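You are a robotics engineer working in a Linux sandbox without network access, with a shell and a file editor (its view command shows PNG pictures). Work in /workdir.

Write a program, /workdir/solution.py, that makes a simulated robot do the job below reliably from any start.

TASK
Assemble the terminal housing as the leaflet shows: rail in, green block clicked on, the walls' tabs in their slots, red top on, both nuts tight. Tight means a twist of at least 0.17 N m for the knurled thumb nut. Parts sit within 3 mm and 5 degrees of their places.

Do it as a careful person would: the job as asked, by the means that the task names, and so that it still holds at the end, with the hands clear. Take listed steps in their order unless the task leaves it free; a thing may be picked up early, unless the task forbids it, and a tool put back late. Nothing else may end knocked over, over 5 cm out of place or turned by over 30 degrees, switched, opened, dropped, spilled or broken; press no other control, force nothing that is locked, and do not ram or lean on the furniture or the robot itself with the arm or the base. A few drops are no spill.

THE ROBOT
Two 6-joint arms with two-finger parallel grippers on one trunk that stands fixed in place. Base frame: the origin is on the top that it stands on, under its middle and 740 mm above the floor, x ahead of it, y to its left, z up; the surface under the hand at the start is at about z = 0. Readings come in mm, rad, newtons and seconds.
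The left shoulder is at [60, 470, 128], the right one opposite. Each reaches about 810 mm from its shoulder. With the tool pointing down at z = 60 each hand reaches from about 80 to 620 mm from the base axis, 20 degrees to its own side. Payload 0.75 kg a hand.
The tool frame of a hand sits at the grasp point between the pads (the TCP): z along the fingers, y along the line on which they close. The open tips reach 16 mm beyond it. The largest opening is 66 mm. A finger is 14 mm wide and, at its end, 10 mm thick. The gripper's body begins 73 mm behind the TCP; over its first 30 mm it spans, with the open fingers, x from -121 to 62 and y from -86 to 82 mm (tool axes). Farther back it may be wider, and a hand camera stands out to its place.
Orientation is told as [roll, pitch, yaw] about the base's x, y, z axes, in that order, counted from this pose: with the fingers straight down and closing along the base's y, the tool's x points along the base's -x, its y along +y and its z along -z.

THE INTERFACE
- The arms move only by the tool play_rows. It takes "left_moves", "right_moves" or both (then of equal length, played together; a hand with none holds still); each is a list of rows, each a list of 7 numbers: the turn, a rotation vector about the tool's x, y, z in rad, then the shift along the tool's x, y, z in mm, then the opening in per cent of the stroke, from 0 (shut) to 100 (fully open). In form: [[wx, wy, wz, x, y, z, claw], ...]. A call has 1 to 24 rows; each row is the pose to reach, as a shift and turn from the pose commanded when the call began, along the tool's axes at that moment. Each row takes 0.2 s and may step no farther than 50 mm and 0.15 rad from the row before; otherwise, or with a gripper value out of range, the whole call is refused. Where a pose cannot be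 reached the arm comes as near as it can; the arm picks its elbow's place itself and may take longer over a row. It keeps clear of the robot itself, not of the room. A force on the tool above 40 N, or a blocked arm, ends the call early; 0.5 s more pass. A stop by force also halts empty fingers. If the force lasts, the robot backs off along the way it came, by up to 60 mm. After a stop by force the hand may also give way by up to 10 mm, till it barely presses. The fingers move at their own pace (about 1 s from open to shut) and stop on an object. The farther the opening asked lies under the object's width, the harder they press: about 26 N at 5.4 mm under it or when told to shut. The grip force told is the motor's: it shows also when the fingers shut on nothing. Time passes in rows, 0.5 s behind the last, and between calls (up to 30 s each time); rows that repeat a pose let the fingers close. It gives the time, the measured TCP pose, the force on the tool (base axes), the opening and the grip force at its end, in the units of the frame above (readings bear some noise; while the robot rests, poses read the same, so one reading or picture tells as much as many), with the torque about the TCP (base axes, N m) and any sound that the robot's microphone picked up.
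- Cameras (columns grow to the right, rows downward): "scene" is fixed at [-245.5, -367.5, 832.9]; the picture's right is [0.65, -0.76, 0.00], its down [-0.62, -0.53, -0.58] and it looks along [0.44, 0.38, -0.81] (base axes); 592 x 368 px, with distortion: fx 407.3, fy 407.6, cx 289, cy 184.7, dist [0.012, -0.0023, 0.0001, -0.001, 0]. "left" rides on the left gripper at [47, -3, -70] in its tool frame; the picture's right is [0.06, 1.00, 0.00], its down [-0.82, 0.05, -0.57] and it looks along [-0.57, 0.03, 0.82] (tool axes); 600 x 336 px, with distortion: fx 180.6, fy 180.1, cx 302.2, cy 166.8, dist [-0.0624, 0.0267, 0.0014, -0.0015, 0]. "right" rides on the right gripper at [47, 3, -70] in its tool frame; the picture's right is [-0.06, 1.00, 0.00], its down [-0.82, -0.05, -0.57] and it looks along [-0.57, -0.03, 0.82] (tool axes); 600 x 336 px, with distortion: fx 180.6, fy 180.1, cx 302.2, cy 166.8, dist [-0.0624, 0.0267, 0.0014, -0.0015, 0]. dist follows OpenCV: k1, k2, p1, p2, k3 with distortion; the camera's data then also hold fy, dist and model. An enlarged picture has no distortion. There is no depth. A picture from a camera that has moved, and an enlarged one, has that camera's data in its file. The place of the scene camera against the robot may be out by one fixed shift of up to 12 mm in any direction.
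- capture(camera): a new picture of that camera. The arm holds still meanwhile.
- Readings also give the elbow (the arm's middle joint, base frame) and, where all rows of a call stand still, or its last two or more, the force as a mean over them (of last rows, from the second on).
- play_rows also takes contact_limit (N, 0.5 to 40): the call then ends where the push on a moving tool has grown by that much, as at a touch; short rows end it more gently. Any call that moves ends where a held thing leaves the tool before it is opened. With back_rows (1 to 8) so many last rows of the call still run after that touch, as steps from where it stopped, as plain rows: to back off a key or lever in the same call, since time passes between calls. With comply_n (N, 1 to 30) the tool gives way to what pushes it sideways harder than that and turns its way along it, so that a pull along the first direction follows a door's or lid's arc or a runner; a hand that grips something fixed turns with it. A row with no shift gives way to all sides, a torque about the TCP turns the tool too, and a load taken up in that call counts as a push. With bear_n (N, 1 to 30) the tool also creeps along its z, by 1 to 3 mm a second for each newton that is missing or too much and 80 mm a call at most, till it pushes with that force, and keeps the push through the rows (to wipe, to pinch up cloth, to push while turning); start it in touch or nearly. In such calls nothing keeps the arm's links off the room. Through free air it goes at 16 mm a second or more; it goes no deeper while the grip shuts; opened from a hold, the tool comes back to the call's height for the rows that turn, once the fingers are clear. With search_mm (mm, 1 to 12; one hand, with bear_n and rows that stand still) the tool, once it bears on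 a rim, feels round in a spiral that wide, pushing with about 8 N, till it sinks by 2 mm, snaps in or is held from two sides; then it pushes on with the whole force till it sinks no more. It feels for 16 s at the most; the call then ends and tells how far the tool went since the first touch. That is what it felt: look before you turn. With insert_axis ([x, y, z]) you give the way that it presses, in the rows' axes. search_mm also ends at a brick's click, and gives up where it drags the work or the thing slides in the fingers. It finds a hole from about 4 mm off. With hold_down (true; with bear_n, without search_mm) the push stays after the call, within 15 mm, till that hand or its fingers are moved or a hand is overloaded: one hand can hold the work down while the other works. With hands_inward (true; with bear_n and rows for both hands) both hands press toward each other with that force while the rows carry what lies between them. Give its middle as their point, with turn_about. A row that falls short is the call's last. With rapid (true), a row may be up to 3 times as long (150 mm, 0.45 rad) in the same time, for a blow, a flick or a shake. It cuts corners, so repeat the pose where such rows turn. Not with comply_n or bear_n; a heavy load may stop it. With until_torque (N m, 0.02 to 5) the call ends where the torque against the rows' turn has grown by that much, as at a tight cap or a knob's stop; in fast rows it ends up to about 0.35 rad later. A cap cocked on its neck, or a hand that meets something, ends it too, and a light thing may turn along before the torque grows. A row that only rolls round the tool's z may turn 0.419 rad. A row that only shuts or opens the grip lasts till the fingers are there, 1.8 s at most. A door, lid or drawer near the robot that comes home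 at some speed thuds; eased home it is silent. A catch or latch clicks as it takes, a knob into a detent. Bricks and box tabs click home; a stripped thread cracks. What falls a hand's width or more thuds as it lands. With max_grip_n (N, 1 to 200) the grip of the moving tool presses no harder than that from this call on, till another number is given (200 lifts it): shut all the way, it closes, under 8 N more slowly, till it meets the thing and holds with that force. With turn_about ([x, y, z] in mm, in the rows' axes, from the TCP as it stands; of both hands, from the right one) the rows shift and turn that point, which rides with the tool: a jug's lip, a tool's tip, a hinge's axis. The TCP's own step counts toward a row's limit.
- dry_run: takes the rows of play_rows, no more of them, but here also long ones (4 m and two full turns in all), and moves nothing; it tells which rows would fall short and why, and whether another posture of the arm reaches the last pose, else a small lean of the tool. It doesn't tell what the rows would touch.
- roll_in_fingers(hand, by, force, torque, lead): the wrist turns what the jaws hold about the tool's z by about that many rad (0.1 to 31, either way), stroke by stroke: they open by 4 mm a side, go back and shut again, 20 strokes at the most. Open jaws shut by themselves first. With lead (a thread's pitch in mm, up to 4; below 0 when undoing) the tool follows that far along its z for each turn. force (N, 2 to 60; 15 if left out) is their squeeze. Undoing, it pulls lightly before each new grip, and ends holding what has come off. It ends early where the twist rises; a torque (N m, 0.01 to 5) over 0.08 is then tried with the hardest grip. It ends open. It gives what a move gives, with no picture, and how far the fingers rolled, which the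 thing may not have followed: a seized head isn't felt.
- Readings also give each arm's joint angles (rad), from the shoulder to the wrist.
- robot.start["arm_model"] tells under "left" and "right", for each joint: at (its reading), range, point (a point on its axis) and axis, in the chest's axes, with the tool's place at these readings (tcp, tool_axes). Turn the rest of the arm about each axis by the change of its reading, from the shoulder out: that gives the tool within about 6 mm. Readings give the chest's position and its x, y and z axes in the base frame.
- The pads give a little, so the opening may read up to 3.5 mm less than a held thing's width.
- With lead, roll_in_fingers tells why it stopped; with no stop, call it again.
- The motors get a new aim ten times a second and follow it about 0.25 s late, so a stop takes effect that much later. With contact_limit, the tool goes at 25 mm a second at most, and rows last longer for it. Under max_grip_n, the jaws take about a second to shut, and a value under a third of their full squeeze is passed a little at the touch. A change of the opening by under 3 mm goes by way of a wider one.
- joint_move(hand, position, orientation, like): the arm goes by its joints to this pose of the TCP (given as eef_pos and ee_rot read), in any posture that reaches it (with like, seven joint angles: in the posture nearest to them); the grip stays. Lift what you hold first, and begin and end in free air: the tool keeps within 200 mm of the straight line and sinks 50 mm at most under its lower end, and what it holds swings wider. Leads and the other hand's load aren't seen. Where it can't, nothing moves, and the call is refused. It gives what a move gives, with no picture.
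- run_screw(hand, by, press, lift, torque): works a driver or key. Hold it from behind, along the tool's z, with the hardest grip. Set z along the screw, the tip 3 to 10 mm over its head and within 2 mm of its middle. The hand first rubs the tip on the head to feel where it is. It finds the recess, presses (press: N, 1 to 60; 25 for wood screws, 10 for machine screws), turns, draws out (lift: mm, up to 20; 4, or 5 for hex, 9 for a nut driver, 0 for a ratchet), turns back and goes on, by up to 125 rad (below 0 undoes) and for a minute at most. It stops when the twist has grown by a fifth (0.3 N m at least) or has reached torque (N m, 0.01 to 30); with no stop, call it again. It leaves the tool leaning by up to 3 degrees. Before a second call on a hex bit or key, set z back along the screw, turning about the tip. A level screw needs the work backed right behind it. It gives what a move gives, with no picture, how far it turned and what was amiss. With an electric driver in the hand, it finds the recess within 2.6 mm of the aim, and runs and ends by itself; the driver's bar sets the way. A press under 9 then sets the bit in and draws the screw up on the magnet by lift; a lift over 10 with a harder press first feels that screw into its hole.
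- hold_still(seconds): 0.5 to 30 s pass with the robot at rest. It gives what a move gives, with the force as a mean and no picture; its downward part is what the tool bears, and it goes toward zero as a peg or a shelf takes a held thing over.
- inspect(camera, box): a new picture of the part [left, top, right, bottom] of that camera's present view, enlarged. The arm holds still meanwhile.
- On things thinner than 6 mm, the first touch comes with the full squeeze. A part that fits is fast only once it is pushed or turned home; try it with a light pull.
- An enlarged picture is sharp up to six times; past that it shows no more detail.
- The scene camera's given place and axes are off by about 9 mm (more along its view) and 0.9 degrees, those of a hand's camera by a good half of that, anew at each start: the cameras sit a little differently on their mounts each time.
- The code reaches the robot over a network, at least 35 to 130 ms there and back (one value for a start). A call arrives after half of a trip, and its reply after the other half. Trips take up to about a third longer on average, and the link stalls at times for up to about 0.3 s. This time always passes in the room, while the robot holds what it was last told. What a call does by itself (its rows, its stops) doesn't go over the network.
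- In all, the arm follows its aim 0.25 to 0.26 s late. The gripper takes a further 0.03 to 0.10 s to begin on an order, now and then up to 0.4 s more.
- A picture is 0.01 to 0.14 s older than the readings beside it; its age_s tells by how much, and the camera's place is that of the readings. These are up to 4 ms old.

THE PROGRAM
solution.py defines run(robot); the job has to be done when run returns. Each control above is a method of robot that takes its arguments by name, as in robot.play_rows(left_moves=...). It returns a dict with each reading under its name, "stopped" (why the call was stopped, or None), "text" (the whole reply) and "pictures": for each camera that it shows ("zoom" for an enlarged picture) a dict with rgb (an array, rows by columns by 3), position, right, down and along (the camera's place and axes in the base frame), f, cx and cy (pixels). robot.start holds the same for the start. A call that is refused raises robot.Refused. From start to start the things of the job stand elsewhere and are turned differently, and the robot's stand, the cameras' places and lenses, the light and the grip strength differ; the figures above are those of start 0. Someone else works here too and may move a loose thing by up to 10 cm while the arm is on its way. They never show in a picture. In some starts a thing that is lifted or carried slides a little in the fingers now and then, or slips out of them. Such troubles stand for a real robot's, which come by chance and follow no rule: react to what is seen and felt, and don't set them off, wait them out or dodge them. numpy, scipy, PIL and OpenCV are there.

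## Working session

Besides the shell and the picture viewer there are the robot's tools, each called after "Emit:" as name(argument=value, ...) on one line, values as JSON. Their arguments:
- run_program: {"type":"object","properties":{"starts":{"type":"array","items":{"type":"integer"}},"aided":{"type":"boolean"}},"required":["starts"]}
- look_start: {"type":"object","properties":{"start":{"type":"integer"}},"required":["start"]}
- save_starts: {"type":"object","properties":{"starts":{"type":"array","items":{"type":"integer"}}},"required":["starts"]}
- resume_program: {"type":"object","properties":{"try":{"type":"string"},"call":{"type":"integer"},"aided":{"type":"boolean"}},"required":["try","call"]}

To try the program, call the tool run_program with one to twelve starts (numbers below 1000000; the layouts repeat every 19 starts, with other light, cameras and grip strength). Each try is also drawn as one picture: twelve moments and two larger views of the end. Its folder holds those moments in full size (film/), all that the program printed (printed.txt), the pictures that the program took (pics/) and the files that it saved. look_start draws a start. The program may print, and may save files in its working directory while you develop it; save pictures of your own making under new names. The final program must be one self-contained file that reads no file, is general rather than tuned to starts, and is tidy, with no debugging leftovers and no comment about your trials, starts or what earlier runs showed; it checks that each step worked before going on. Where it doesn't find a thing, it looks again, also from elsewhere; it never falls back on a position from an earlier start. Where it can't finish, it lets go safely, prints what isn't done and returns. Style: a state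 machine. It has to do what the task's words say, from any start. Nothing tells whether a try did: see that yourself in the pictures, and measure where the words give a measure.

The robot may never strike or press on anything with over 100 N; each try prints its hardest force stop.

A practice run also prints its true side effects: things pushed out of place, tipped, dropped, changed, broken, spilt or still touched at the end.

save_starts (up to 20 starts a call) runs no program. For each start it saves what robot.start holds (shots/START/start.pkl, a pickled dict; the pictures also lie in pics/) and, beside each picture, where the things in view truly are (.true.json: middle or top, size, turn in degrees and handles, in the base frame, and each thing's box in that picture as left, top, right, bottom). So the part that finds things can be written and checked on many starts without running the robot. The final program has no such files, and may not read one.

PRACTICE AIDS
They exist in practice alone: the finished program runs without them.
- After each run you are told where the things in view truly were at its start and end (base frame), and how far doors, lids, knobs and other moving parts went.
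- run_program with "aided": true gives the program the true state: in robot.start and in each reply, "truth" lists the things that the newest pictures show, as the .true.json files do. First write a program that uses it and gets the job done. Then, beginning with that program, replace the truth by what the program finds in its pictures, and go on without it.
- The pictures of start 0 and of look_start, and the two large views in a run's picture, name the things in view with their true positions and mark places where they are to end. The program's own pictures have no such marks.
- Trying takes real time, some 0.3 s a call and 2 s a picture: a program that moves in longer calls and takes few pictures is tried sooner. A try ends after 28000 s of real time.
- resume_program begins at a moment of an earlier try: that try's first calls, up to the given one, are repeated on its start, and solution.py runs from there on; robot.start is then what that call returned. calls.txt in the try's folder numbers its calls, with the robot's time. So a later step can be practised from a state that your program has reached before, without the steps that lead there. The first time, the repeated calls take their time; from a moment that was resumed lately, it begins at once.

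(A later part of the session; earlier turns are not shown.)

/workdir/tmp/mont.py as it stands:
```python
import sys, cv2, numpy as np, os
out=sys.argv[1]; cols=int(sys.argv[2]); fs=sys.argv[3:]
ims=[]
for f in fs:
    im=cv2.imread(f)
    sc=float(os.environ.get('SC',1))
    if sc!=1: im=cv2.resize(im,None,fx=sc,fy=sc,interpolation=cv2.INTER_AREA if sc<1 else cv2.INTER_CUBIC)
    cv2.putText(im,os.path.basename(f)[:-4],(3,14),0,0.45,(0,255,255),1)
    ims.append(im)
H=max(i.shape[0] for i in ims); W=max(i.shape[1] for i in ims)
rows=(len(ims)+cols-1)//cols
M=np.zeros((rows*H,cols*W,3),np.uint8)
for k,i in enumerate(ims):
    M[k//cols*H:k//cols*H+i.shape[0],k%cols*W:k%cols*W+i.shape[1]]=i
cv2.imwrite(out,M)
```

```bash
cd /workdir; python3 tmp/mont.py tmp/b.png 2 runs/009*/pics/*zoom.png
```

```text
(no output)
```

View /workdir/tmp/b.png

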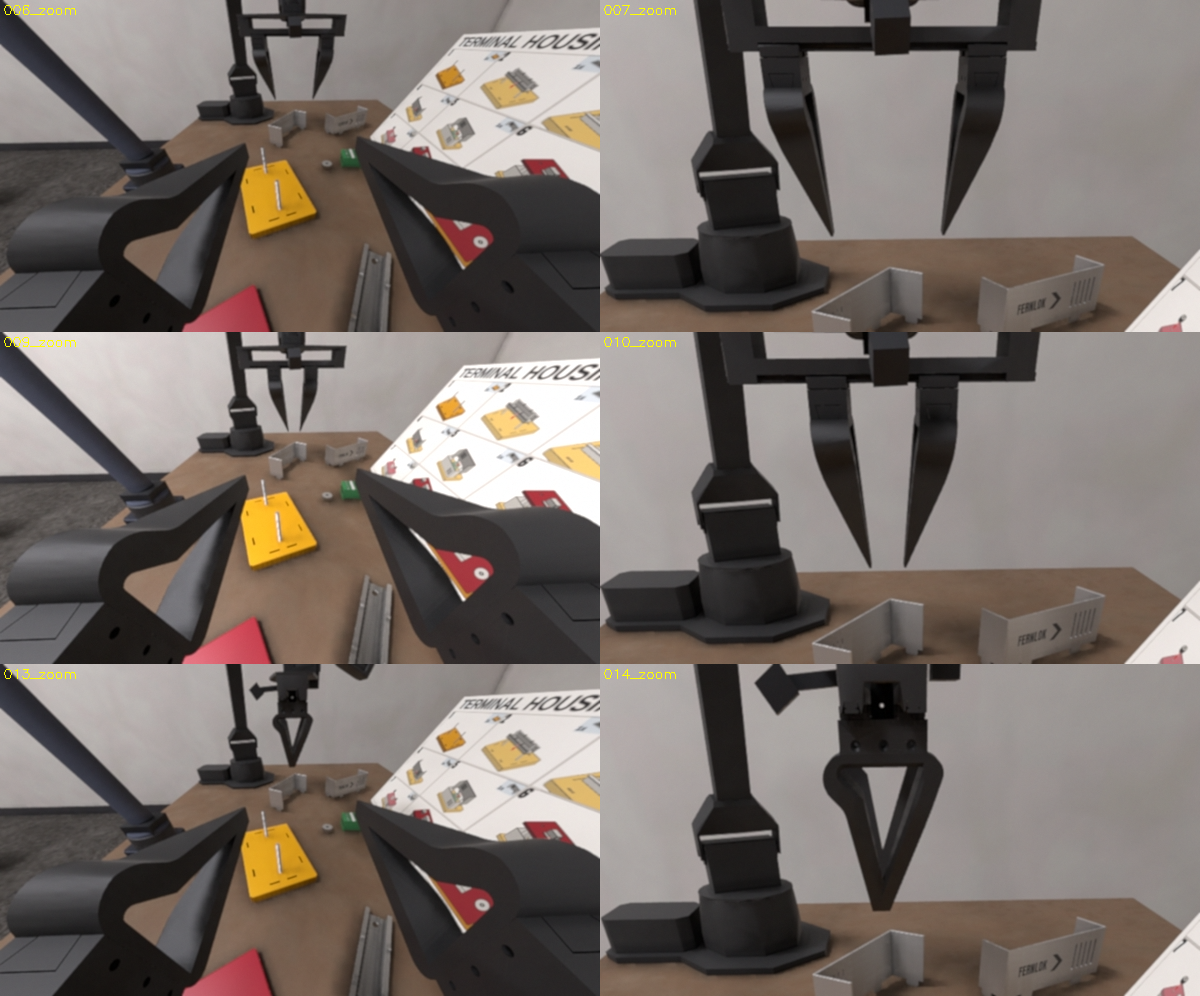

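```bash
cd /workdir; ls; cat src/a_geom.py; cat src/c_parts.py
```

```text
dev
pics
runs
shots
solution.py
src
start0
tmp
import math

import cv2
import numpy as np
from scipy.spatial.transform import Rotation

# --------------------------------------------------------------------------- geometry
# Lengths are in mm, angles in rad. A pose is a 4 x 4 matrix; a twist is [shift, turn].

X, Y, Z = np.eye(3)
DEG = math.pi / 180
TOOL_DOWN = np.diag([-1.0, 1.0, -1.0])


def pose(place=(0, 0, 0), turn=None):
    T = np.eye(4)
    T[:3, 3] = place
    if turn is not None:
        T[:3, :3] = turn
    return T


def rot(vector):
    return cv2.Rodrigues(np.asarray(vector, float))[0]


def rotvec(R):
    return Rotation.from_matrix(R).as_rotvec()


def flat(x, y, yaw, z=0.0):
    """The pose of a thing that stands level."""
    return pose((x, y, z), rot(Z * yaw))


def yaw_of(T):
    return math.atan2(T[1, 0], T[0, 0])


def tilt_of(T):
    return math.acos(np.clip(T[2, 2], -1, 1))


def inv(T):
    return pose(-T[:3, :3].T @ T[:3, 3], T[:3, :3].T)


def apply(T, points):
    return np.asarray(points, float) @ T[:3, :3].T + T[:3, 3]


def from_twist(twist):
    return pose(twist[:3], rot(twist[3:]))


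def to_twist(T):
    return np.r_[T[:3, 3], rotvec(T[:3, :3])]


def adjoint(T):
    A = np.zeros((6, 6))
    A[:3, :3] = A[3:, 3:] = T[:3, :3]
    A[:3, 3:] = np.cross(T[:3, 3], T[:3, :3].T).T
    return A


def unit(v):
    v = np.asarray(v, float)
    return v / np.maximum(np.linalg.norm(v, axis=-1, keepdims=True), 1e-9)


def wrap(angle):
    return (angle + math.pi) % (2 * math.pi) - math.pi


def spread(shift, turn):
    """A pose's covariance from its standard deviations (one number or three for each)."""
    return np.diag(np.r_[np.broadcast_to(shift, 3), np.broadcast_to(turn, 3)].astype(float) ** 2)


def box_planes(low, high):
    """A box as six half-spaces n . p + d <= 0."""
    return np.c_[np.r_[np.eye(3), -np.eye(3)], np.r_[-np.maximum(low, high), np.minimum(low, high)]]


def moved_planes(T, planes):
    normals = planes[..., :3] @ T[:3, :3].T
    return np.concatenate([normals, planes[..., 3:] - normals @ T[:3, 3:]], axis=-1)


def hidden(points, eye, solids):
    """Which points have one of the convex solids between them and the eye."""
    if len(solids) == 0 or len(points) == 0:
        return np.zeros(len(points), bool)
    near = np.einsum("nk,mjk->nmj", points, solids[..., :3]) + solids[..., 3]
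    far = solids[..., :3] @ eye + solids[..., 3]
    change = far - near
    change[np.abs(change) < 1e-9] = 1e-9
    share = -near / change
    enter = np.where(change < 0, share, 0).max(axis=2)
    leave = np.where(change > 0, share, 1).min(axis=2)
    return (enter < leave).any(axis=1)
# --------------------------------------------------------------------------- the parts
# A part's frame lies under its middle, with x along its length and z up.

DECK = 16.0           # height of the base's upper face
STUD_X, STUD_TOP = 55.0, 80.0


def base_shape():
    shape = Shape()
    shape.block((-87, -57, 0), (87, 57, DECK), YELLOW, 0.5, radius=1.0, foot=False)
    for i in (-1, 1):
        for j in (-1, 1):
            shape.rectangle((40 * i, 44 * j, DECK), 17.3 * X, 2.8 * Y, DARK)
            shape.rectangle((74 * i, 15 * j, DECK), 2.8 * X, 17.3 * Y, DARK)
        shape.post(STUD_X * i, 0, DECK + 3, STUD_TOP - 2, 3.0, GREY)
        shape.solid((STUD_X * i - 2.2, -2.2, DECK), (STUD_X * i + 2.2, 2.2, STUD_TOP))
    return shape.done()


def rail_shape():
    shape = Shape()
    for j in (-1, 1):
        shape.patch([(68 * j, 12.1 * j, 15), (68 * j, 17.5 * j, 15), (-68 * j, 17.5 * j, 15), (-68 * j, 12.1 * j, 15)],
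                    Z, GREY, closed=False)
        shape.ridge((-68, 12.1 * j, 15), (68, 12.1 * j, 15), Z, -j * Y, ANY, 0.3)
        shape.patch([(68 * j, -11 * j, 1.5), (68 * j, 11 * j, 1.5)], Z, GREY, closed=False)
        shape.disc((STUD_X * j, 0, 1.5), 3.8, NOT_GREY, 2.0)
        shape.solid((-68, 12.1 * j, 13.5), (68, 17.5 * j, 15))
        shape.solid((-68, 12.1 * j, 0), (68, 13.5 * j, 15))
        for i in (-1, 1):
            shape.rectangle((23.2 * i, 15 * j, 19), 2.4 * X, 4 * Y, ANY, 0.5)
    shape.solid((-68, -12, 0), (68, 12, 1.5))
    return shape.done()


def block_shape():
    shape = Shape()
    shape.block((-20, -21.9, 4), (20, 21.9, 30.5), GREEN, radius=0.5, foot=False)
    shape.rectangle((0, 0, 30.5), 39.3 * X, 6 * Y, GREY)
    for i in range(-2, 3):
        for j in (-1, 1):
            shape.disc((8 * i, 12 * j, 30.7), 2.1, LIGHT, 0.5, count=8)
    return shape.done()


def wall_shape():
    """The long plate lies at y = -21; the two bent ends point towards +y."""
    shape = Shape()
    shape.patch([(x, y, 63) for x, y in ((-75, -22.1), (75, -22.1), (75, 22.1), (72.8, 22.1), (72.8, -19.9),
                                         (-72.8, -19.9), (-72.8, 22.1), (-75, 22.1))], Z, GREY)
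    shape.patch([(x, -22, z) for x, z in ((-8.7, 25.7), (-2, 25.7), (9.1, 35.6), (-2, 45.5), (-8.7, 45.5),
                                          (2.4, 35.6))], -Y, DARK)
    shape.solid((-75, -22, 8), (75, -20, 63))
    for y, face in ((-22, -Y), (-20, Y)):
        for low, high in ((-73, -49), (-31, 31), (49, 73)):
            shape.ridge((low, y, 8), (high, y, 8), face, -Z, ANY, 0.3)
        for k in range(5):
            for j in (-1, 1):
                shape.ridge((28 + 8 * k + 1.5 * j, y, 24), (28 + 8 * k + 1.5 * j, y, 48), face, -j * X, ANY, 0.2)
    for i in (-1, 1):
        shape.solid((75 * i, -22, 8), (73 * i, 22, 63))
        shape.solid((32 * i, -22, 0), (48 * i, -20, 8))
        shape.solid((75 * i, 0, 0), (73 * i, 16, 8))
        shape.ridge((75 * i, -22, 9), (75 * i, -22, 62), i * X, -Y, ANY, 0.4)
        for x, face in ((75 * i, i * X), (73 * i, -i * X)):
            shape.ridge((x, 22, 9), (x, 22, 62), face, Y, ANY, 0.4)
            shape.ridge((x, -20, 8), (x, -1, 8), face, -Z, ANY, 0.3)
    return shape.done()


def top_shape():
    shape = Shape()
    shape.block((-78.45, -48.45, 0), (78.45, 48.45, 10), RED, 0.7, radius=1.0, foot=False)
    shape.rectangle((0, 0, 30), 35.8 * X, 15.5 * Y, GREY)
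    shape.solid((-18, -7.7, 10), (18, 7.7, 30))
    for i in (-1, 1):
        shape.disc((STUD_X * i, 0, 10), 3.65, ANY, 1.5)
        shape.patch([(17.9 * i, 7.7 * i, 11.5), (17.9 * i, 15.9 * i, 11.5), (-17.9 * i, 15.9 * i, 11.5),
                     (-17.9 * i, 7.7 * i, 11.5)], Z, GREY, closed=False)
    return shape.done()


def nut_shape():
    shape = Shape()
    shape.disc((0, 0, 15), 11.6, GREY, count=48)
    shape.disc((0, 0, 15), 3.2, ANY, count=24)
    shape.solid((-8, -8, 4), (8, 8, 15))
    return shape.done()


SHAPES = {"base": base_shape(), "rail": rail_shape(), "block": block_shape(), "wall": wall_shape(),
          "top": top_shape(), "nut": nut_shape()}
```

```bash
cd /workdir; cat src/b_vision.py
```

```text
# --------------------------------------------------------------------------- edge models

# What is higher on the inner side of an edge, as weights of red, green and blue, in a
# picture whose colours are balanced so that the table has TABLE_COLOUR's hue.
TABLE_COLOUR = np.array([1.0, 0.79, 0.64])
LIGHT, DARK, YELLOW, RED, GREEN, GREY, NOT_GREY, ANY = range(8)
CHANNELS = np.array([[0.33, 0.33, 0.33], [-0.33, -0.33, -0.33], [0.45, 0.45, -1.0], [0.8, -1.0, 0.0],
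                     [-1.1, 1.4, 0.0], [-1.45, 0.0, 2.27], [1.45, 0.0, -2.27], [0.0, 0.0, 0.0]], np.float32)


class Shape:
    """A part as points on its edges, and as convex solids that hide what lies behind them."""

    def __init__(self, step=3.0):
        self.step, self.rows, self.solids = step, [], []

    def _edge(self, a, b, first, second, radius, channel, weight):
        a, b = np.array(a, float), np.array(b, float)
        length = np.linalg.norm(b - a)
        count = max(1, round(length / self.step))
        for share in (np.arange(count) + 0.5) / count:
            self.rows.append([*(a + share * (b - a)), *unit(b - a), *first, *second, radius, channel,
                              weight, min(length / count, self.step)])

    def patch(self, corners, normal, channel, weight=1.0, closed=True):
        """The border of a flat patch whose corners run anticlockwise about its normal."""
        corners = np.array(corners, float)
        ends = np.roll(corners, -1, axis=0) if closed else corners[1:]
        for a, b in zip(corners, ends):
            self._edge(a, b, normal, np.cross(normal, unit(b - a)), -1, channel, weight)

    def rectangle(self, centre, along, across, channel, weight=1.0):
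        along, across = np.array(along, float) / 2, np.array(across, float) / 2
        self.patch([centre + s * along + t * across for s, t in ((-1, -1), (1, -1), (1, 1), (-1, 1))],
                   unit(np.cross(along, across)), channel, weight)

    def disc(self, centre, radius, channel, weight=1.0, count=16):
        angles = np.arange(count) * 2 * math.pi / count
        ring = np.c_[np.cos(angles), np.sin(angles), 0 * angles] * radius / math.cos(math.pi / count)
        self.patch(centre + ring, Z, channel, weight)

    def ridge(self, a, b, first, second, channel, weight=1.0, radius=0.0):
        """An edge between two faces, rounded by radius; it counts where it is the outline."""
        shift = radius * (np.array(first) + second)
        self._edge(a - shift, b - shift, first, second, radius, channel, weight)

    def block(self, low, high, channel, weight=1.0, radius=0.0, foot=True):
        """A box's outline edges, less its corners; the upper and upright ones are rounded."""
        bounds = np.array([low, high], float)
        for axis in range(3):
            u, v = (axis + 1) % 3, (axis + 2) % 3
            for i, j in ((0, 0), (0, 1), (1, 0), (1, 1)):
                a, b = bounds.copy()
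                a[axis] += radius + 0.5
                b[axis] -= radius + 0.5
                a[u] = b[u] = bounds[i, u]
                a[v] = b[v] = bounds[j, v]
                lower = axis != 2 and a[2] == low[2]
                if foot or not lower:
                    self.ridge(a, b, np.eye(3)[u] * (2 * i - 1), np.eye(3)[v] * (2 * j - 1), channel, weight,
                               0.0 if lower else radius)
        self.solid(low, high)

    def post(self, x, y, low, high, radius, channel, weight=1.0):
        for first, second in ((X, Y), (Y, -X), (-X, -Y), (-Y, X)):
            self._edge((x, y, low), (x, y, high), first, second, radius, channel, weight)

    def solid(self, low, high):
        self.solids.append(box_planes(np.array(low, float), np.array(high, float)))

    def done(self):
        rows = np.array(self.rows)
        self.point, self.tangent, self.first, self.second = (rows[:, i:i + 3] for i in (0, 3, 6, 9))
        self.radius, self.channel, self.weight = rows[:, 12], rows[:, 13].astype(int), rows[:, 14]
        self.length, self.solids = rows[:, 15], np.array(self.solids).reshape(-1, 6, 4)
        return self

    def facing(self, eye):
        """From an eye in the part's frame: edge points, inward directions, points just off
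        the surface, and which of them face the eye."""
        ray = unit(eye - self.point)
        first, second = (self.first * ray).sum(1), (self.second * ray).sum(1)
        outward = unit(np.cross(self.tangent, ray))
        outward *= np.sign((outward * (self.first + self.second)).sum(1))[:, None]
        painted = self.radius < 0
        radius = np.maximum(self.radius, 0)[:, None]
        point = self.point + radius * outward
        inward = np.where(painted[:, None], self.second, -outward)
        probe = point + np.where(painted[:, None], 0.4 * self.first, (0.45 * radius + 0.4) * outward)
        return point, inward, probe, np.where(painted, first > 0.15, first * second < 0)


class Picture:
    """An undistorted picture, with the estimate of its camera's pose."""

    def __init__(self, data, camera, doubt, gains=1.0):
        self.rgb = data["rgb"].astype(np.float32) * np.float32(gains)
        self.f, self.centre = data["f"], np.array([data["cx"], data["cy"]])
        self.size = np.array(self.rgb.shape[1::-1])
        self.camera, self.doubt = camera, doubt
        self._blurred = {}

    def blurred(self, sigma):
        if sigma not in self._blurred:
            self._blurred[sigma] = cv2.GaussianBlur(self.rgb, (0, 0), sigma)
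        return self._blurred[sigma]

    def pixels(self, points):
        """Of points in the camera's frame."""
        return points[..., :2] / np.maximum(points[..., 2:], 1.0) * self.f + self.centre

    def inside(self, pixels, margin=0):
        return ((pixels >= margin) & (pixels <= self.size - 1 - margin)).all(axis=-1)

    def on_level(self, pixels, height):
        """Where the rays of these pixels meet a level plane."""
        pixels = np.asarray(pixels, float)
        rays = np.c_[(pixels - self.centre) / self.f, np.ones(len(pixels))] @ self.camera[:3, :3].T
        return self.camera[:3, 3] + rays * (height - self.camera[2, 3]) / np.minimum(rays[:, 2:], -1e-3)


class Edges:
    """The edge points of one part that a picture should show."""

    def __init__(self, picture, shape, place, solids, margin=3):
        local = inv(picture.camera) @ place
        point, inward, probe, keep = shape.facing(inv(local)[:3, 3])
        seen = apply(local, point)
        pixel = picture.pixels(seen)
        along = picture.pixels(seen + 0.01 * shape.tangent @ local[:3, :3].T) - pixel
        scale = np.linalg.norm(along, axis=1) / 0.01
        keep &= (seen[:, 2] > 10) & picture.inside(pixel, margin) & (scale * seen[:, 2] > 0.2 * picture.f)
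        keep[keep] = ~hidden(apply(place, probe[keep]), picture.camera[:3, 3], solids)
        self.index = np.flatnonzero(keep)
        self.point, self.pixel, self.along = point[keep], pixel[keep], unit(along[keep])
        self.normal = self.along[:, ::-1] * [-1, 1]
        inner = picture.pixels(seen[keep] + 0.01 * inward[keep] @ local[:3, :3].T) - self.pixel
        self.normal *= np.sign((inner * self.normal).sum(1))[:, None]
        self.channel, self.span = shape.channel[keep], (scale * shape.length)[keep]
        self.weight = shape.weight[keep] * np.clip(self.span / 5, 0.2, 1.0)

    def strength(self, slope, level):
        """How well colour slopes (last axis) along the normals suit these edges."""
        signed = (slope * CHANNELS[self.channel][:, None]).sum(-1)
        either = np.hypot(slope @ CHANNELS[LIGHT], 0.5 * slope @ CHANNELS[GREY])
        return np.where((self.channel == ANY)[:, None], either, signed) / (level + 25)

    def match(self, picture, reach):
        """For each point, the offset of the best edge along its normal, and its clarity (0 to 1)."""
        step = 0.5 if reach <= 4 else 1.0
        offsets = np.arange(-reach - 2 * step, reach + 2.1 * step, step)
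        side = np.minimum(self.span, 9)[:, None, None, None] * np.array([-0.3, 0, 0.3])[None, None, :, None]
        grid = (self.pixel[:, None, None] + offsets[None, :, None, None] * self.normal[:, None, None]
                + side * self.along[:, None, None]).astype(np.float32).reshape(len(self.pixel), -1, 2)
        colours = cv2.remap(picture.blurred(0.7 if reach <= 4 else 1.2), grid, None, cv2.INTER_CUBIC,
                            borderMode=cv2.BORDER_REPLICATE).reshape(len(grid), -1, 3, 3).mean(axis=2)
        strength = self.strength((colours[:, 2:] - colours[:, :-2]) / (2 * step), colours.mean(axis=(1, 2))[:, None])
        left, mid, right = strength[:, :-2], strength[:, 1:-1], strength[:, 2:]
        offsets = offsets[2:-2]
        merit = np.where((mid >= left) & (mid > right), np.sqrt(np.maximum(mid, 0)), 0)
        best = (merit * np.exp(-0.5 * (offsets / reach) ** 2)).argmax(axis=1)
        left, mid, right, merit = (a[np.arange(len(best)), best] for a in (left, mid, right, merit))
        fine = np.clip(0.5 * (left - right) / np.minimum(left - 2 * mid + right, -1e-9), -0.5, 0.5)
        return offsets[best] + fine * step, np.clip((merit ** 2 - 0.008) / 0.03, 0, 1)


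class Body:
    """A part in a fit. Its doubt counts from the world, or from the camera of `rides_with`."""

    def __init__(self, shape, place, doubt, rides_with=None):
        self.shape, self.place, self.doubt, self.rides_with = shape, place, doubt, rides_with


class Fit:
    """Finds the poses of cameras and parts together, from the parts' edges in the pictures."""

    PIXEL_NOISE = 0.9

    def __init__(self, pictures, bodies, screens=()):
        """screens: solids that hide things, each as (the picture or body they move with, planes)."""
        self.pictures, self.bodies, self.screens = list(pictures), list(bodies), list(screens)
        self.slot = {id(node): slice(6 * i, 6 * i + 6) for i, node in enumerate(self.pictures + self.bodies)}
        self.size = 6 * len(self.slot)
        self.priors = [(None, p, p.camera, np.linalg.inv(p.doubt)) for p in self.pictures]
        self.priors += [(b.rides_with, b, inv(self._pose(b.rides_with)) @ b.place, np.linalg.inv(b.doubt))
                        for b in self.bodies]
        self.pairs = []
        self.covariance = np.linalg.inv(self._prior_terms()[0])
        self.random = np.random.default_rng(0)

    @staticmethod
    def _pose(node):
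        return np.eye(4) if node is None else node.camera if isinstance(node, Picture) else node.place

    def _move(self, step):
        for picture in self.pictures:
            picture.camera = picture.camera @ from_twist(step[self.slot[id(picture)]])
        for body in self.bodies:
            body.place = body.place @ from_twist(step[self.slot[id(body)]])

    def _between(self, a, b):
        """The pose of b seen from a, and its derivative by the state."""
        relative = inv(self._pose(a)) @ self._pose(b)
        J = np.zeros((6, self.size))
        J[:, self.slot[id(b)]] = np.eye(6)
        if a is not None:
            J[:, self.slot[id(a)]] = -adjoint(inv(relative))
        return relative, J

    def _prior_terms(self):
        H, g = np.zeros((self.size, self.size)), np.zeros(self.size)
        for a, b, expected, information in self.priors:
            relative, J = self._between(a, b)
            H += J.T @ information @ J
            g -= J.T @ information @ to_twist(inv(expected) @ relative)
        return H, g

    def edges(self, picture, body):
        solids = [moved_planes(b.place, b.shape.solids) for b in self.bodies]
        solids += [moved_planes(self._pose(node), planes) for node, planes in self.screens]
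        return Edges(picture, body.shape, body.place, np.concatenate(solids))

    def _pixel_slopes(self, picture, body, points):
        local, J = self._between(picture, body)
        seen = apply(local, points)
        lens = np.zeros((len(points), 2, 3))
        lens[:, 0, 0] = lens[:, 1, 1] = 1
        lens[:, :, 2] = -seen[:, :2] / seen[:, 2:]
        shift = lens @ local[:3, :3] * (picture.f / seen[:, 2])[:, None, None]
        return np.concatenate([shift, np.cross(points[:, None], shift)], axis=2) @ J

    def search(self, picture, body):
        """Tries poses all over the present doubt and moves to the one whose edges suit best."""
        edges = self.edges(picture, body)
        usable = np.flatnonzero(edges.channel != ANY)
        if len(usable) < 8:
            return
        pick = usable[np.linspace(0, len(usable) - 1, min(len(usable), 160)).astype(int)]
        root = np.linalg.cholesky(self.covariance + 1e-12 * np.eye(self.size))
        slopes = self._pixel_slopes(picture, body, edges.point[pick]).reshape(-1, self.size) @ root
        _, gains, modes = np.linalg.svd(slopes, full_matrices=False)
        gains, modes = gains[:6] / math.sqrt(len(pick)) + 1e-6, modes[:6]
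        shifts = (slopes @ modes.T).astype(np.float32)
        used, layer = np.unique(edges.channel[pick], return_inverse=True)
        normal, weight = edges.normal[pick].astype(np.float32), edges.weight[pick].astype(np.float32)
        pool = np.zeros((1, 6))
        for sigma, radius, count, kept in ((2.5, None, 7000, 40), (2.5, 7, 3000, 20), (1.5, 3, 2000, 8),
                                           (1.2, 1.3, 1000, 1)):
            smooth = picture.blurred(sigma)
            planes = [smooth @ CHANNELS[c] for c in used]
            level = (smooth.mean(axis=2) + 25) * 8 / sigma
            gx, gy = (np.pad([cv2.Sobel(p, -1, i, 1 - i) / level for p in planes], ((0, 0), (1, 1), (1, 1)))
                      for i in (1, 0))
            width = 1.3 * np.ones(6) if radius is None else np.minimum(0.7, radius / gains)
            trials = pool[np.arange(count) % len(pool)] + self.random.normal(size=(count, 6)) * width
            trials = np.r_[pool, trials]
            at = edges.pixel[pick] + (trials.astype(np.float32) @ shifts.T).reshape(len(trials), -1, 2)
            u, v = (np.clip(at[..., i] + 1.5, 0, picture.size[i] + 1).astype(np.int32) for i in (0, 1))
            response = gx[layer, v, u] * normal[:, 0] + gy[layer, v, u] * normal[:, 1]
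            merit = (response / (np.abs(response) + 0.06)) @ weight / weight.sum() - 0.004 * (trials ** 2).sum(1)
            pool = trials[np.argsort(-merit)[:kept]]
        self._move(root @ modes.T @ pool[0])

    def refine(self, reaches=(6, 3, 2, 2)):
        """Gauss-Newton on the distances to the nearest suitable edges."""
        for reach in reaches:
            terms = []
            for picture, body in self.pairs:
                edges = self.edges(picture, body)
                if len(edges.pixel):
                    offset, clarity = edges.match(picture, reach)
                    J = np.einsum("ni,nij->nj", edges.normal, self._pixel_slopes(picture, body, edges.point))
                    terms.append((J, offset, clarity * edges.weight))
            if not terms:
                return
            J, offset, weight = (np.concatenate(t) for t in zip(*terms))
            H0, g0 = self._prior_terms()
            step = np.zeros(self.size)
            for softness in (0.6 * reach, 0.35 * reach, 0.3 * reach):
                w = weight / (1 + ((offset - J @ step) / softness) ** 2) ** 2 / self.PIXEL_NOISE ** 2
                H = H0 + J.T @ (J * w[:, None])
                step = np.linalg.solve(H, g0 + J.T @ (w * offset))
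            self._move(step)
            self.covariance = np.linalg.inv(H)

    def add(self, picture, body):
        self.search(picture, body)
        self.pairs.append((picture, body))
        self.refine()

    def support(self, picture, body):
        """The share of the expected edges that the picture bears out, and how many there are."""
        edges = self.edges(picture, body)
        known = edges.channel != ANY
        if known.sum() < 6:
            return 0.0, 0
        offset, clarity = edges.match(picture, 3)
        good = (np.abs(offset) < 1.2) * np.minimum(1, 2 * clarity)
        return float(np.average(good[known], weights=edges.weight[known])), int(known.sum())

    def doubt(self, a, b):
        """The covariance of b's pose seen from a."""
        J = self._between(a, b)[1]
        return J @ self.covariance @ J.T
```

```bash
cd /workdir; cat dev/base0.py dev/kin0.py tmp/geo.py tmp/mont.py; ls tmp runs
```

```text
import numpy as np, pickle, time, os, sys
from scipy.spatial.transform import Rotation as Rot
R0=np.diag([-1.,1,-1])
def pose(p,rpy):
    T=np.eye(4); T[:3,:3]=Rot.from_euler('xyz',rpy).as_matrix()@R0; T[:3,3]=p; return T
def rpy(T): return Rot.from_matrix(T[:3,:3]@R0).as_euler('xyz')
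class Dev:
    def __init__(s,robot):
        s.r=robot; s.last=robot.start; s.cmd={}; s.open={'left':100,'right':100}; s.log=[]
    def read(s,h): return pose(s.last[h+'_eef_pos'],s.last[h+'_ee_rot'])
    def rec(s,kind,r,**k):
        s.log.append(dict(kind=kind,reply={a:b for a,b in r.items()},cmd={h:c.copy() for h,c in s.cmd.items()},**k))
    def jm(s,h,T):
        r=s.r.joint_move(hand=h,position=T[:3,3].tolist(),orientation=rpy(T).tolist())
        s.cmd[h]=T.copy(); s.last=r; s.rec('jm',r,hand=h); return r
    def go(s,h,T,op=None,step=30,rstep=0.12,hold=0,**k):
        if op is not None: s.open[h]=op
        while True:
            D=np.linalg.inv(s.cmd[h])@T; w=Rot.from_matrix(D[:3,:3]).as_rotvec(); t=D[:3,3]
            n=max(1,int(np.ceil(max(np.linalg.norm(w)/rstep,np.linalg.norm(t)/step))))
            m=min(n,24-hold)
            rows=[list(w*i/n)+list(t*i/n)+[s.open[h]] for i in range(1,m+1)]
            if m==n: rows+=[rows[-1]]*hold
            r=s.r.play_rows(**{h+'_moves':rows},**k)
            D=np.eye(4); D[:3,:3]=Rot.from_rotvec(w*m/n).as_matrix(); D[:3,3]=t*m/n
            s.cmd[h]=s.cmd[h]@D; s.last=r; s.rec('go',r,hand=h)
            if r['stopped']: print('STOPPED',r['stopped'],r['text']); return r
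            if m==n: return r
    def shot(s,h,box=None,tag=''):
        r=s.r.capture(camera=h) if box is None else s.r.inspect(camera=h,box=[int(b) for b in box])
        s.rec('pic',r,hand=h,tag=tag,state=dict(s.last),box=box); return list(r['pictures'].values())[0]
    def save(s,n='log.pkl'): pickle.dump(dict(start=s.r.start,log=s.log),open(n,'wb'))
import numpy as np
from scipy.spatial.transform import Rotation as Rot
J6=[0,1,3,4,5,6]
class Kin:
    def __init__(s,m,chest):
        s.at=np.array(m['at'])[J6]; s.pt=np.array(m['point'])[J6]+chest; s.ax=np.array(m['axis'])[J6]; s.ax/=np.linalg.norm(s.ax,axis=1)[:,None]
        s.rng=np.array(m['range'])[J6]
        s.T=np.eye(4); u,_,v=np.linalg.svd(np.array(m['tool_axes']).T); s.T[:3,:3]=u@v; s.T[:3,3]=np.array(m['tcp'])+chest
    def fk(s,q,full=False):
        M=np.eye(4); P=[];A=[]
        for i in range(6):
            P.append(M[:3,:3]@s.pt[i]+M[:3,3]); A.append(M[:3,:3]@s.ax[i])
            E=np.eye(4); E[:3,:3]=Rot.from_rotvec(s.ax[i]*(q[i]-s.at[i])).as_matrix(); E[:3,3]=s.pt[i]-E[:3,:3]@s.pt[i]
            M=M@E
        T=M@s.T
        if not full: return T
        P=np.array(P);A=np.array(A)
        return T,np.vstack([np.cross(A,T[:3,3]-P).T,A.T]),P,A
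    def ik(s,T,q):
        q=np.array(q,float)
        for i in range(30):
            F,J,_,_=s.fk(q,True)
            e=np.r_[T[:3,3]-F[:3,3],Rot.from_matrix(T[:3,:3]@F[:3,:3].T).as_rotvec()]
            d=np.linalg.solve(J,e); q+=d*min(1,0.3/np.abs(d).max())
            if np.abs(d).max()<1e-7: break
        return q
def aik(T,h):
    sg=1 if h=='right' else -1
    W=T[:3,3]-199.7*T[:3,2]-np.array([60,-470*sg,127.9])
    a=np.arctan2(W[1],W[0]); r=np.hypot(W[0],W[1]); z=W[2]
    L1=np.hypot(59.55,300); d=np.hypot(r,z)
    c=(d*d-L1*L1-9e4)/(2*L1*300)
    if abs(c)>1: return None
    b=np.arccos(c); off=np.arctan2(59.55,300)
    q3=b+off; q2=np.arctan2(r,z)-np.arctan2(300*np.sin(b),L1+300*np.cos(b))-off
    M=(Rot.from_euler('z',a)*Rot.from_euler('y',q2+q3)).as_matrix().T@T[:3,:3]
    q5=np.arccos(np.clip(M[2,2],-1,1)); q4=np.arctan2(M[1,2],M[0,2]); q6=np.arctan2(M[2,1],-M[2,0])
    return np.array([a*sg,q2,q3,q4*sg,q5,q6*sg])
LIM=np.array([[-3.054,3.054],[-1.815,1.2217],[0.035,3.106],[-3.054,3.054],[-1.83,2.199],[-3.054,3.054]])
def okq(q,m=0.08): return q is not None and np.all(q>LIM[:,0]+m) and np.all(q<LIM[:,1]-m) and q[2]>0.45
import sys,pickle; sys.path.insert(0,'dev')
exec(open('src/a_geom.py').read()); exec(open('src/b_vision.py').read())
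np.set_printoptions(precision=3,suppress=True,linewidth=200)
def campose(p):
    u,_,v=np.linalg.svd(np.array([p['right'],p['down'],p['along']]).T); return pose(p['position'],u@v)
def pics(run,tag=None):
    L=pickle.load(open(f'runs/{run}/log.pkl','rb'))
    return [(e,list(e['reply']['pictures'].values())[0]) for e in L['log'] if e['kind']=='pic' and (tag is None or tag in e['tag'])]
def pnp(p,obj,img):
    K=np.array([[p['f'],0,p['cx']],[0,p['f'],p['cy']],[0,0,1]])
    ok,r,t=cv2.solvePnP(np.array(obj,float),np.array(img,float),K,None,flags=cv2.SOLVEPNP_SQPNP)
    return inv(pose(t.ravel(),rot(r.ravel())))
def draw(pic,items,sc=2):
    im=cv2.resize(np.clip(pic.rgb,0,255).astype(np.uint8)[:,:,::-1],None,fx=sc,fy=sc,interpolation=cv2.INTER_CUBIC)
    for E in items:
        if not len(E.pixel): continue
        o,c=E.match(pic,2.5)
        for u,oo,cc in zip(E.pixel,o,c):
            cv2.circle(im,tuple(int(x) for x in np.round(((u+.5)*sc-.5)*16)),16,(0,255,0) if abs(oo)<1 and cc>.3 else (255,0,255),-1,cv2.LINE_AA,4)
    return im
def ortho(p,cam,z,ext,sc=5,axis='z'):
    xs=np.arange(ext[0],ext[1],1/sc); ys=np.arange(ext[3],ext[2],-1/sc)
    a,b=np.meshgrid(xs,ys); c=a*0+z
    P=np.dstack({'z':(a,b,c),'y':(a,c,b),'x':(c,a,b)}[axis])
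    pic=Picture(p,cam,None); u=pic.pixels(apply(inv(cam),P)).astype(np.float32)
    im=cv2.remap(p['rgb'][:,:,::-1].copy(),u,None,cv2.INTER_CUBIC)
    for x in np.arange(np.ceil(ext[0]/10)*10,ext[1],10):
        X_=int((x-ext[0])*sc); cv2.line(im,(X_,0),(X_,6),(0,255,255)); cv2.putText(im,str(int(x)),(X_-8,18),0,.35,(0,255,255))
    for y in np.arange(np.ceil(ext[2]/10)*10,ext[3],10):
        Y_=int((ext[3]-y)*sc); cv2.line(im,(0,Y_),(6,Y_),(0,255,255)); cv2.putText(im,str(int(y)),(8,Y_+4),0,.35,(0,255,255))
    return im
exec(open('src/c_parts.py').read())
import sys, cv2, numpy as np, os
out=sys.argv[1]; cols=int(sys.argv[2]); fs=sys.argv[3:]
ims=[]
for f in fs:
    im=cv2.imread(f)
    sc=float(os.environ.get('SC',1))
    if sc!=1: im=cv2.resize(im,None,fx=sc,fy=sc,interpolation=cv2.INTER_AREA if sc<1 else cv2.INTER_CUBIC)
    cv2.putText(im,os.path.basename(f)[:-4],(3,14),0,0.45,(0,255,255),1)
    ims.append(im)
H=max(i.shape[0] for i in ims); W=max(i.shape[1] for i in ims)
rows=(len(ims)+cols-1)//cols
M=np.zeros((rows*H,cols*W,3),np.uint8)
for k,i in enumerate(ims):
    M[k//cols*H:k//cols*H+i.shape[0],k%cols*W:k%cols*W+i.shape[1]]=i
cv2.imwrite(out,M)
runs:
002_start1
003_start0
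004_start0
005_start0
006_start0
007_start0
007_start1
007_start4
008_start0
009_start1

tmp:
a.png
an.py
b.png
base.png
block.png
c1.py
c2.py
c3.py
cal.pkl
g1.py
g2.py
g3.py
geo.py
m.py
m0.png
m10.png
mont.py
p.py
p2.py
p3.py
rail.png
rows.npy
shapes_p.py
top.png
wall.png
```

```bash
cd /workdir; cat tmp/c3.py; cat tmp/p3.py | head -80; python3 -c "
import json
d=json.load(open('shots/0/pics/000_scene.true.json')) if __import__('os').path.exists('shots/0/pics/000_scene.true.json') else None
print(json.dumps(d)[:1800])
"; ls shots/0 shots/0/pics
```

```text
exec(open('tmp/geo.py').read())
from kin0 import *; from plot import *
from scipy.optimize import least_squares
out=pickle.load(open('tmp/cal.pkl','rb')); ps=[]
def torques(K,q):
    T,J,P,A=K.fk(q,True); g=np.array([0,0,-9.81e-3])
    ms=[(2,(P[1]+P[2])/2,0.8),(3,(P[2]+P[4])/2,0.75),(6,apply(T,[-10,0,-110]),0.9)]
    return np.array([sum(A[j]@np.cross(c-P[j],m*g) for k,c,m in ms if k>j) for j in range(6)])
for run,o in out.items():
  for h in ('left','right'):
    K=Kin(o['model'][h],np.array(o['chest'])); D=[d for d in o['D'] if d['tag']=='cal' and d['h']==h]
    Xc=from_twist(np.mean([to_twist(inv(d['read'])@d['given']) for d in D],0))
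    for d in D: d['qr']=K.ik(d['given']@inv(Xc),d['q']); d['tau']=torques(K,d['qr']); d['W']=np.linalg.cholesky(np.linalg.inv(d['cov']*4+spread(.3,.001))).T
    def res(x,mode,raw=False):
        R=[]
        for d in D:
            q=d['qr']+x[:6]+(x[18:24]*d['tau'] if mode&1 else 0)+(x[24:30]*d['s'] if mode&2 else 0)+(x[30:36]*np.sign(d['tau']) if mode&4 else 0)
            C=from_twist(x[12:18]*([1,1,1,1,1,1] if mode&8 else [1,1,0,0,0,1]))@K.fk(q)@Xc@from_twist(x[6:12]); e=to_twist(inv(d['cam'])@C); R.append(e if raw else d['W']@e)
        if raw: return np.array(R)
        return np.r_[np.concatenate(R),x[:6]/.05,x[6:9]/4,x[9:12]/.012,x[12:15]/1,x[15:18]/.006,x[18:]/.05]
    print(run,h,'X',to_twist(Xc)[:3])
    for mode in (0,1,3,7,15):
        r=least_squares(res,np.zeros(36),args=(mode,),x_scale=np.r_[[.01]*6,[1]*3,[.01]*3,[1]*3,[.01]*21]); e=res(r.x,mode,True)
        print(' ',mode,round(r.cost),e.std(0)*[1,1,1,57,57,57])
        if mode in(1,7): print('     off',r.x[:6]*57.3,'mount',r.x[6:12]*[1,1,1,57,57,57],'\n     flex',r.x[18:24]*57.3,'back',r.x[24:30]*57.3,'sign',r.x[30:]*57.3)
    A=np.array([np.r_[K.ik(d['cmd'],d['q'])-d['qr']] for d in D]); 
    for j in range(6):
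        M=np.array([[1,d['s'][j],d['tau'][j]] for d in D]); c=np.linalg.lstsq(M,A[:,j],rcond=1e-3)[0]; print('   j',j,c*1000,round((A[:,j]-M@c).std()*1000,1),M[:,2].min().round(1),M[:,2].max().round(1))
import sys; sys.path.insert(0,'dev')
from base0 import *; from kin0 import *; from plot import *
np.set_printoptions(precision=2,suppress=True,linewidth=200)
L=pickle.load(open(sys.argv[1]+'/log.pkl','rb')); G={}
for e in L['log']:
    if e.get('tag','x')=='x': continue
    r=e['reply']; T=pose(r['left_eef_pos'],r['left_ee_rot']); C=e['cmd']['left']
    a=np.arctan2(T[1,3]-470,T[0,3]-60); R=Rot.from_euler('z',-a).as_matrix()
    G.setdefault(e['tag'],[]).append(np.r_[R@(T[:3,3]-C[:3,3]),R@Rot.from_matrix(T[:3,:3]@C[:3,:3].T).as_rotvec()*1000])
for t,v in G.items(): v=np.array(v); print(t,v.mean(0),v.std(0),np.diff(v,axis=0).std(0))
print(np.array(G['step4'])[:14])
{"time_s": 0.0, "things": [{"name": "slotted housing base", "centre": [231.0, -5.0, 40.0], "size": [174.0, 114.0, 80.0], "yaw": -88.0, "tilt": 0, "foot_top_z": [0.0, 80.0], "box": [263, 161, 342, 225]}, {"name": "top hat rail", "centre": [231.0, -355.0, 10.0], "size": [136.0, 35.0, 19.0], "yaw": 180.0, "tilt": 0, "foot_top_z": [0.0, 19.0], "box": [403, 246, 447, 301]}, {"name": "bent housing wall", "centre": [242.0, 253.0, 32.0], "size": [150.0, 44.0, 63.0], "yaw": -73.0, "tilt": 0, "foot_top_z": [0.0, 63.0], "box": [203, 114, 260, 154]}, {"name": "bent housing wall", "centre": [340.0, 225.0, 32.0], "size": [150.0, 44.0, 63.0], "yaw": 96.0, "tilt": 0, "foot_top_z": [0.0, 63.0], "box": [236, 97, 290, 142]}, {"name": "housing top", "centre": [318.0, -222.0, 15.0], "size": [157.0, 97.0, 30.0], "yaw": 178.0, "tilt": 0, "foot_top_z": [0.0, 30.0], "box": [359, 186, 427, 250]}, {"name": "terminal block", "centre": [371.0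, -60.0, 16.0], "size": [40.0, 44.0, 31.0], "yaw": -147.0, "tilt": 0, "foot_top_z": [0.0, 31.0], "box": [342, 158, 360, 178]}, {"name": "knurled thumb nut", "centre": [66.0, -220.0, 8.0], "size": [24.0, 24.0, 15.0], "yaw": -99.0, "tilt": 0, "foot_top_z": [0.0, 15.0], "box": [326, 284, 337, 297]}, {"name": "knurled thumb nut", "centre": [315.0, -141.0, 8.0], "size": [24.0, 24.0, 15.0], "yaw": -92.0, "tilt": 0, "foot_top_z": [0.0, 15.0], "box": [360, 193, 370, 204]}, {"name": "housing leaflet", "centre": [595.0, -59.0, 133.0], "size": [420.0, 193.0, 265.0], "yaw": -93.0, "tilt": 0, "foot_top_z": [0.0, 265.0], "box": [319, 5, 484, 183]}]}
shots/0:
pics
start.pkl

shots/0/pics:
000_left.json
000_left.png
000_left.true.json
000_right.json
000_right.png
000_right.true.json
000_scene.json
000_scene.png
000_scene.true.json
```

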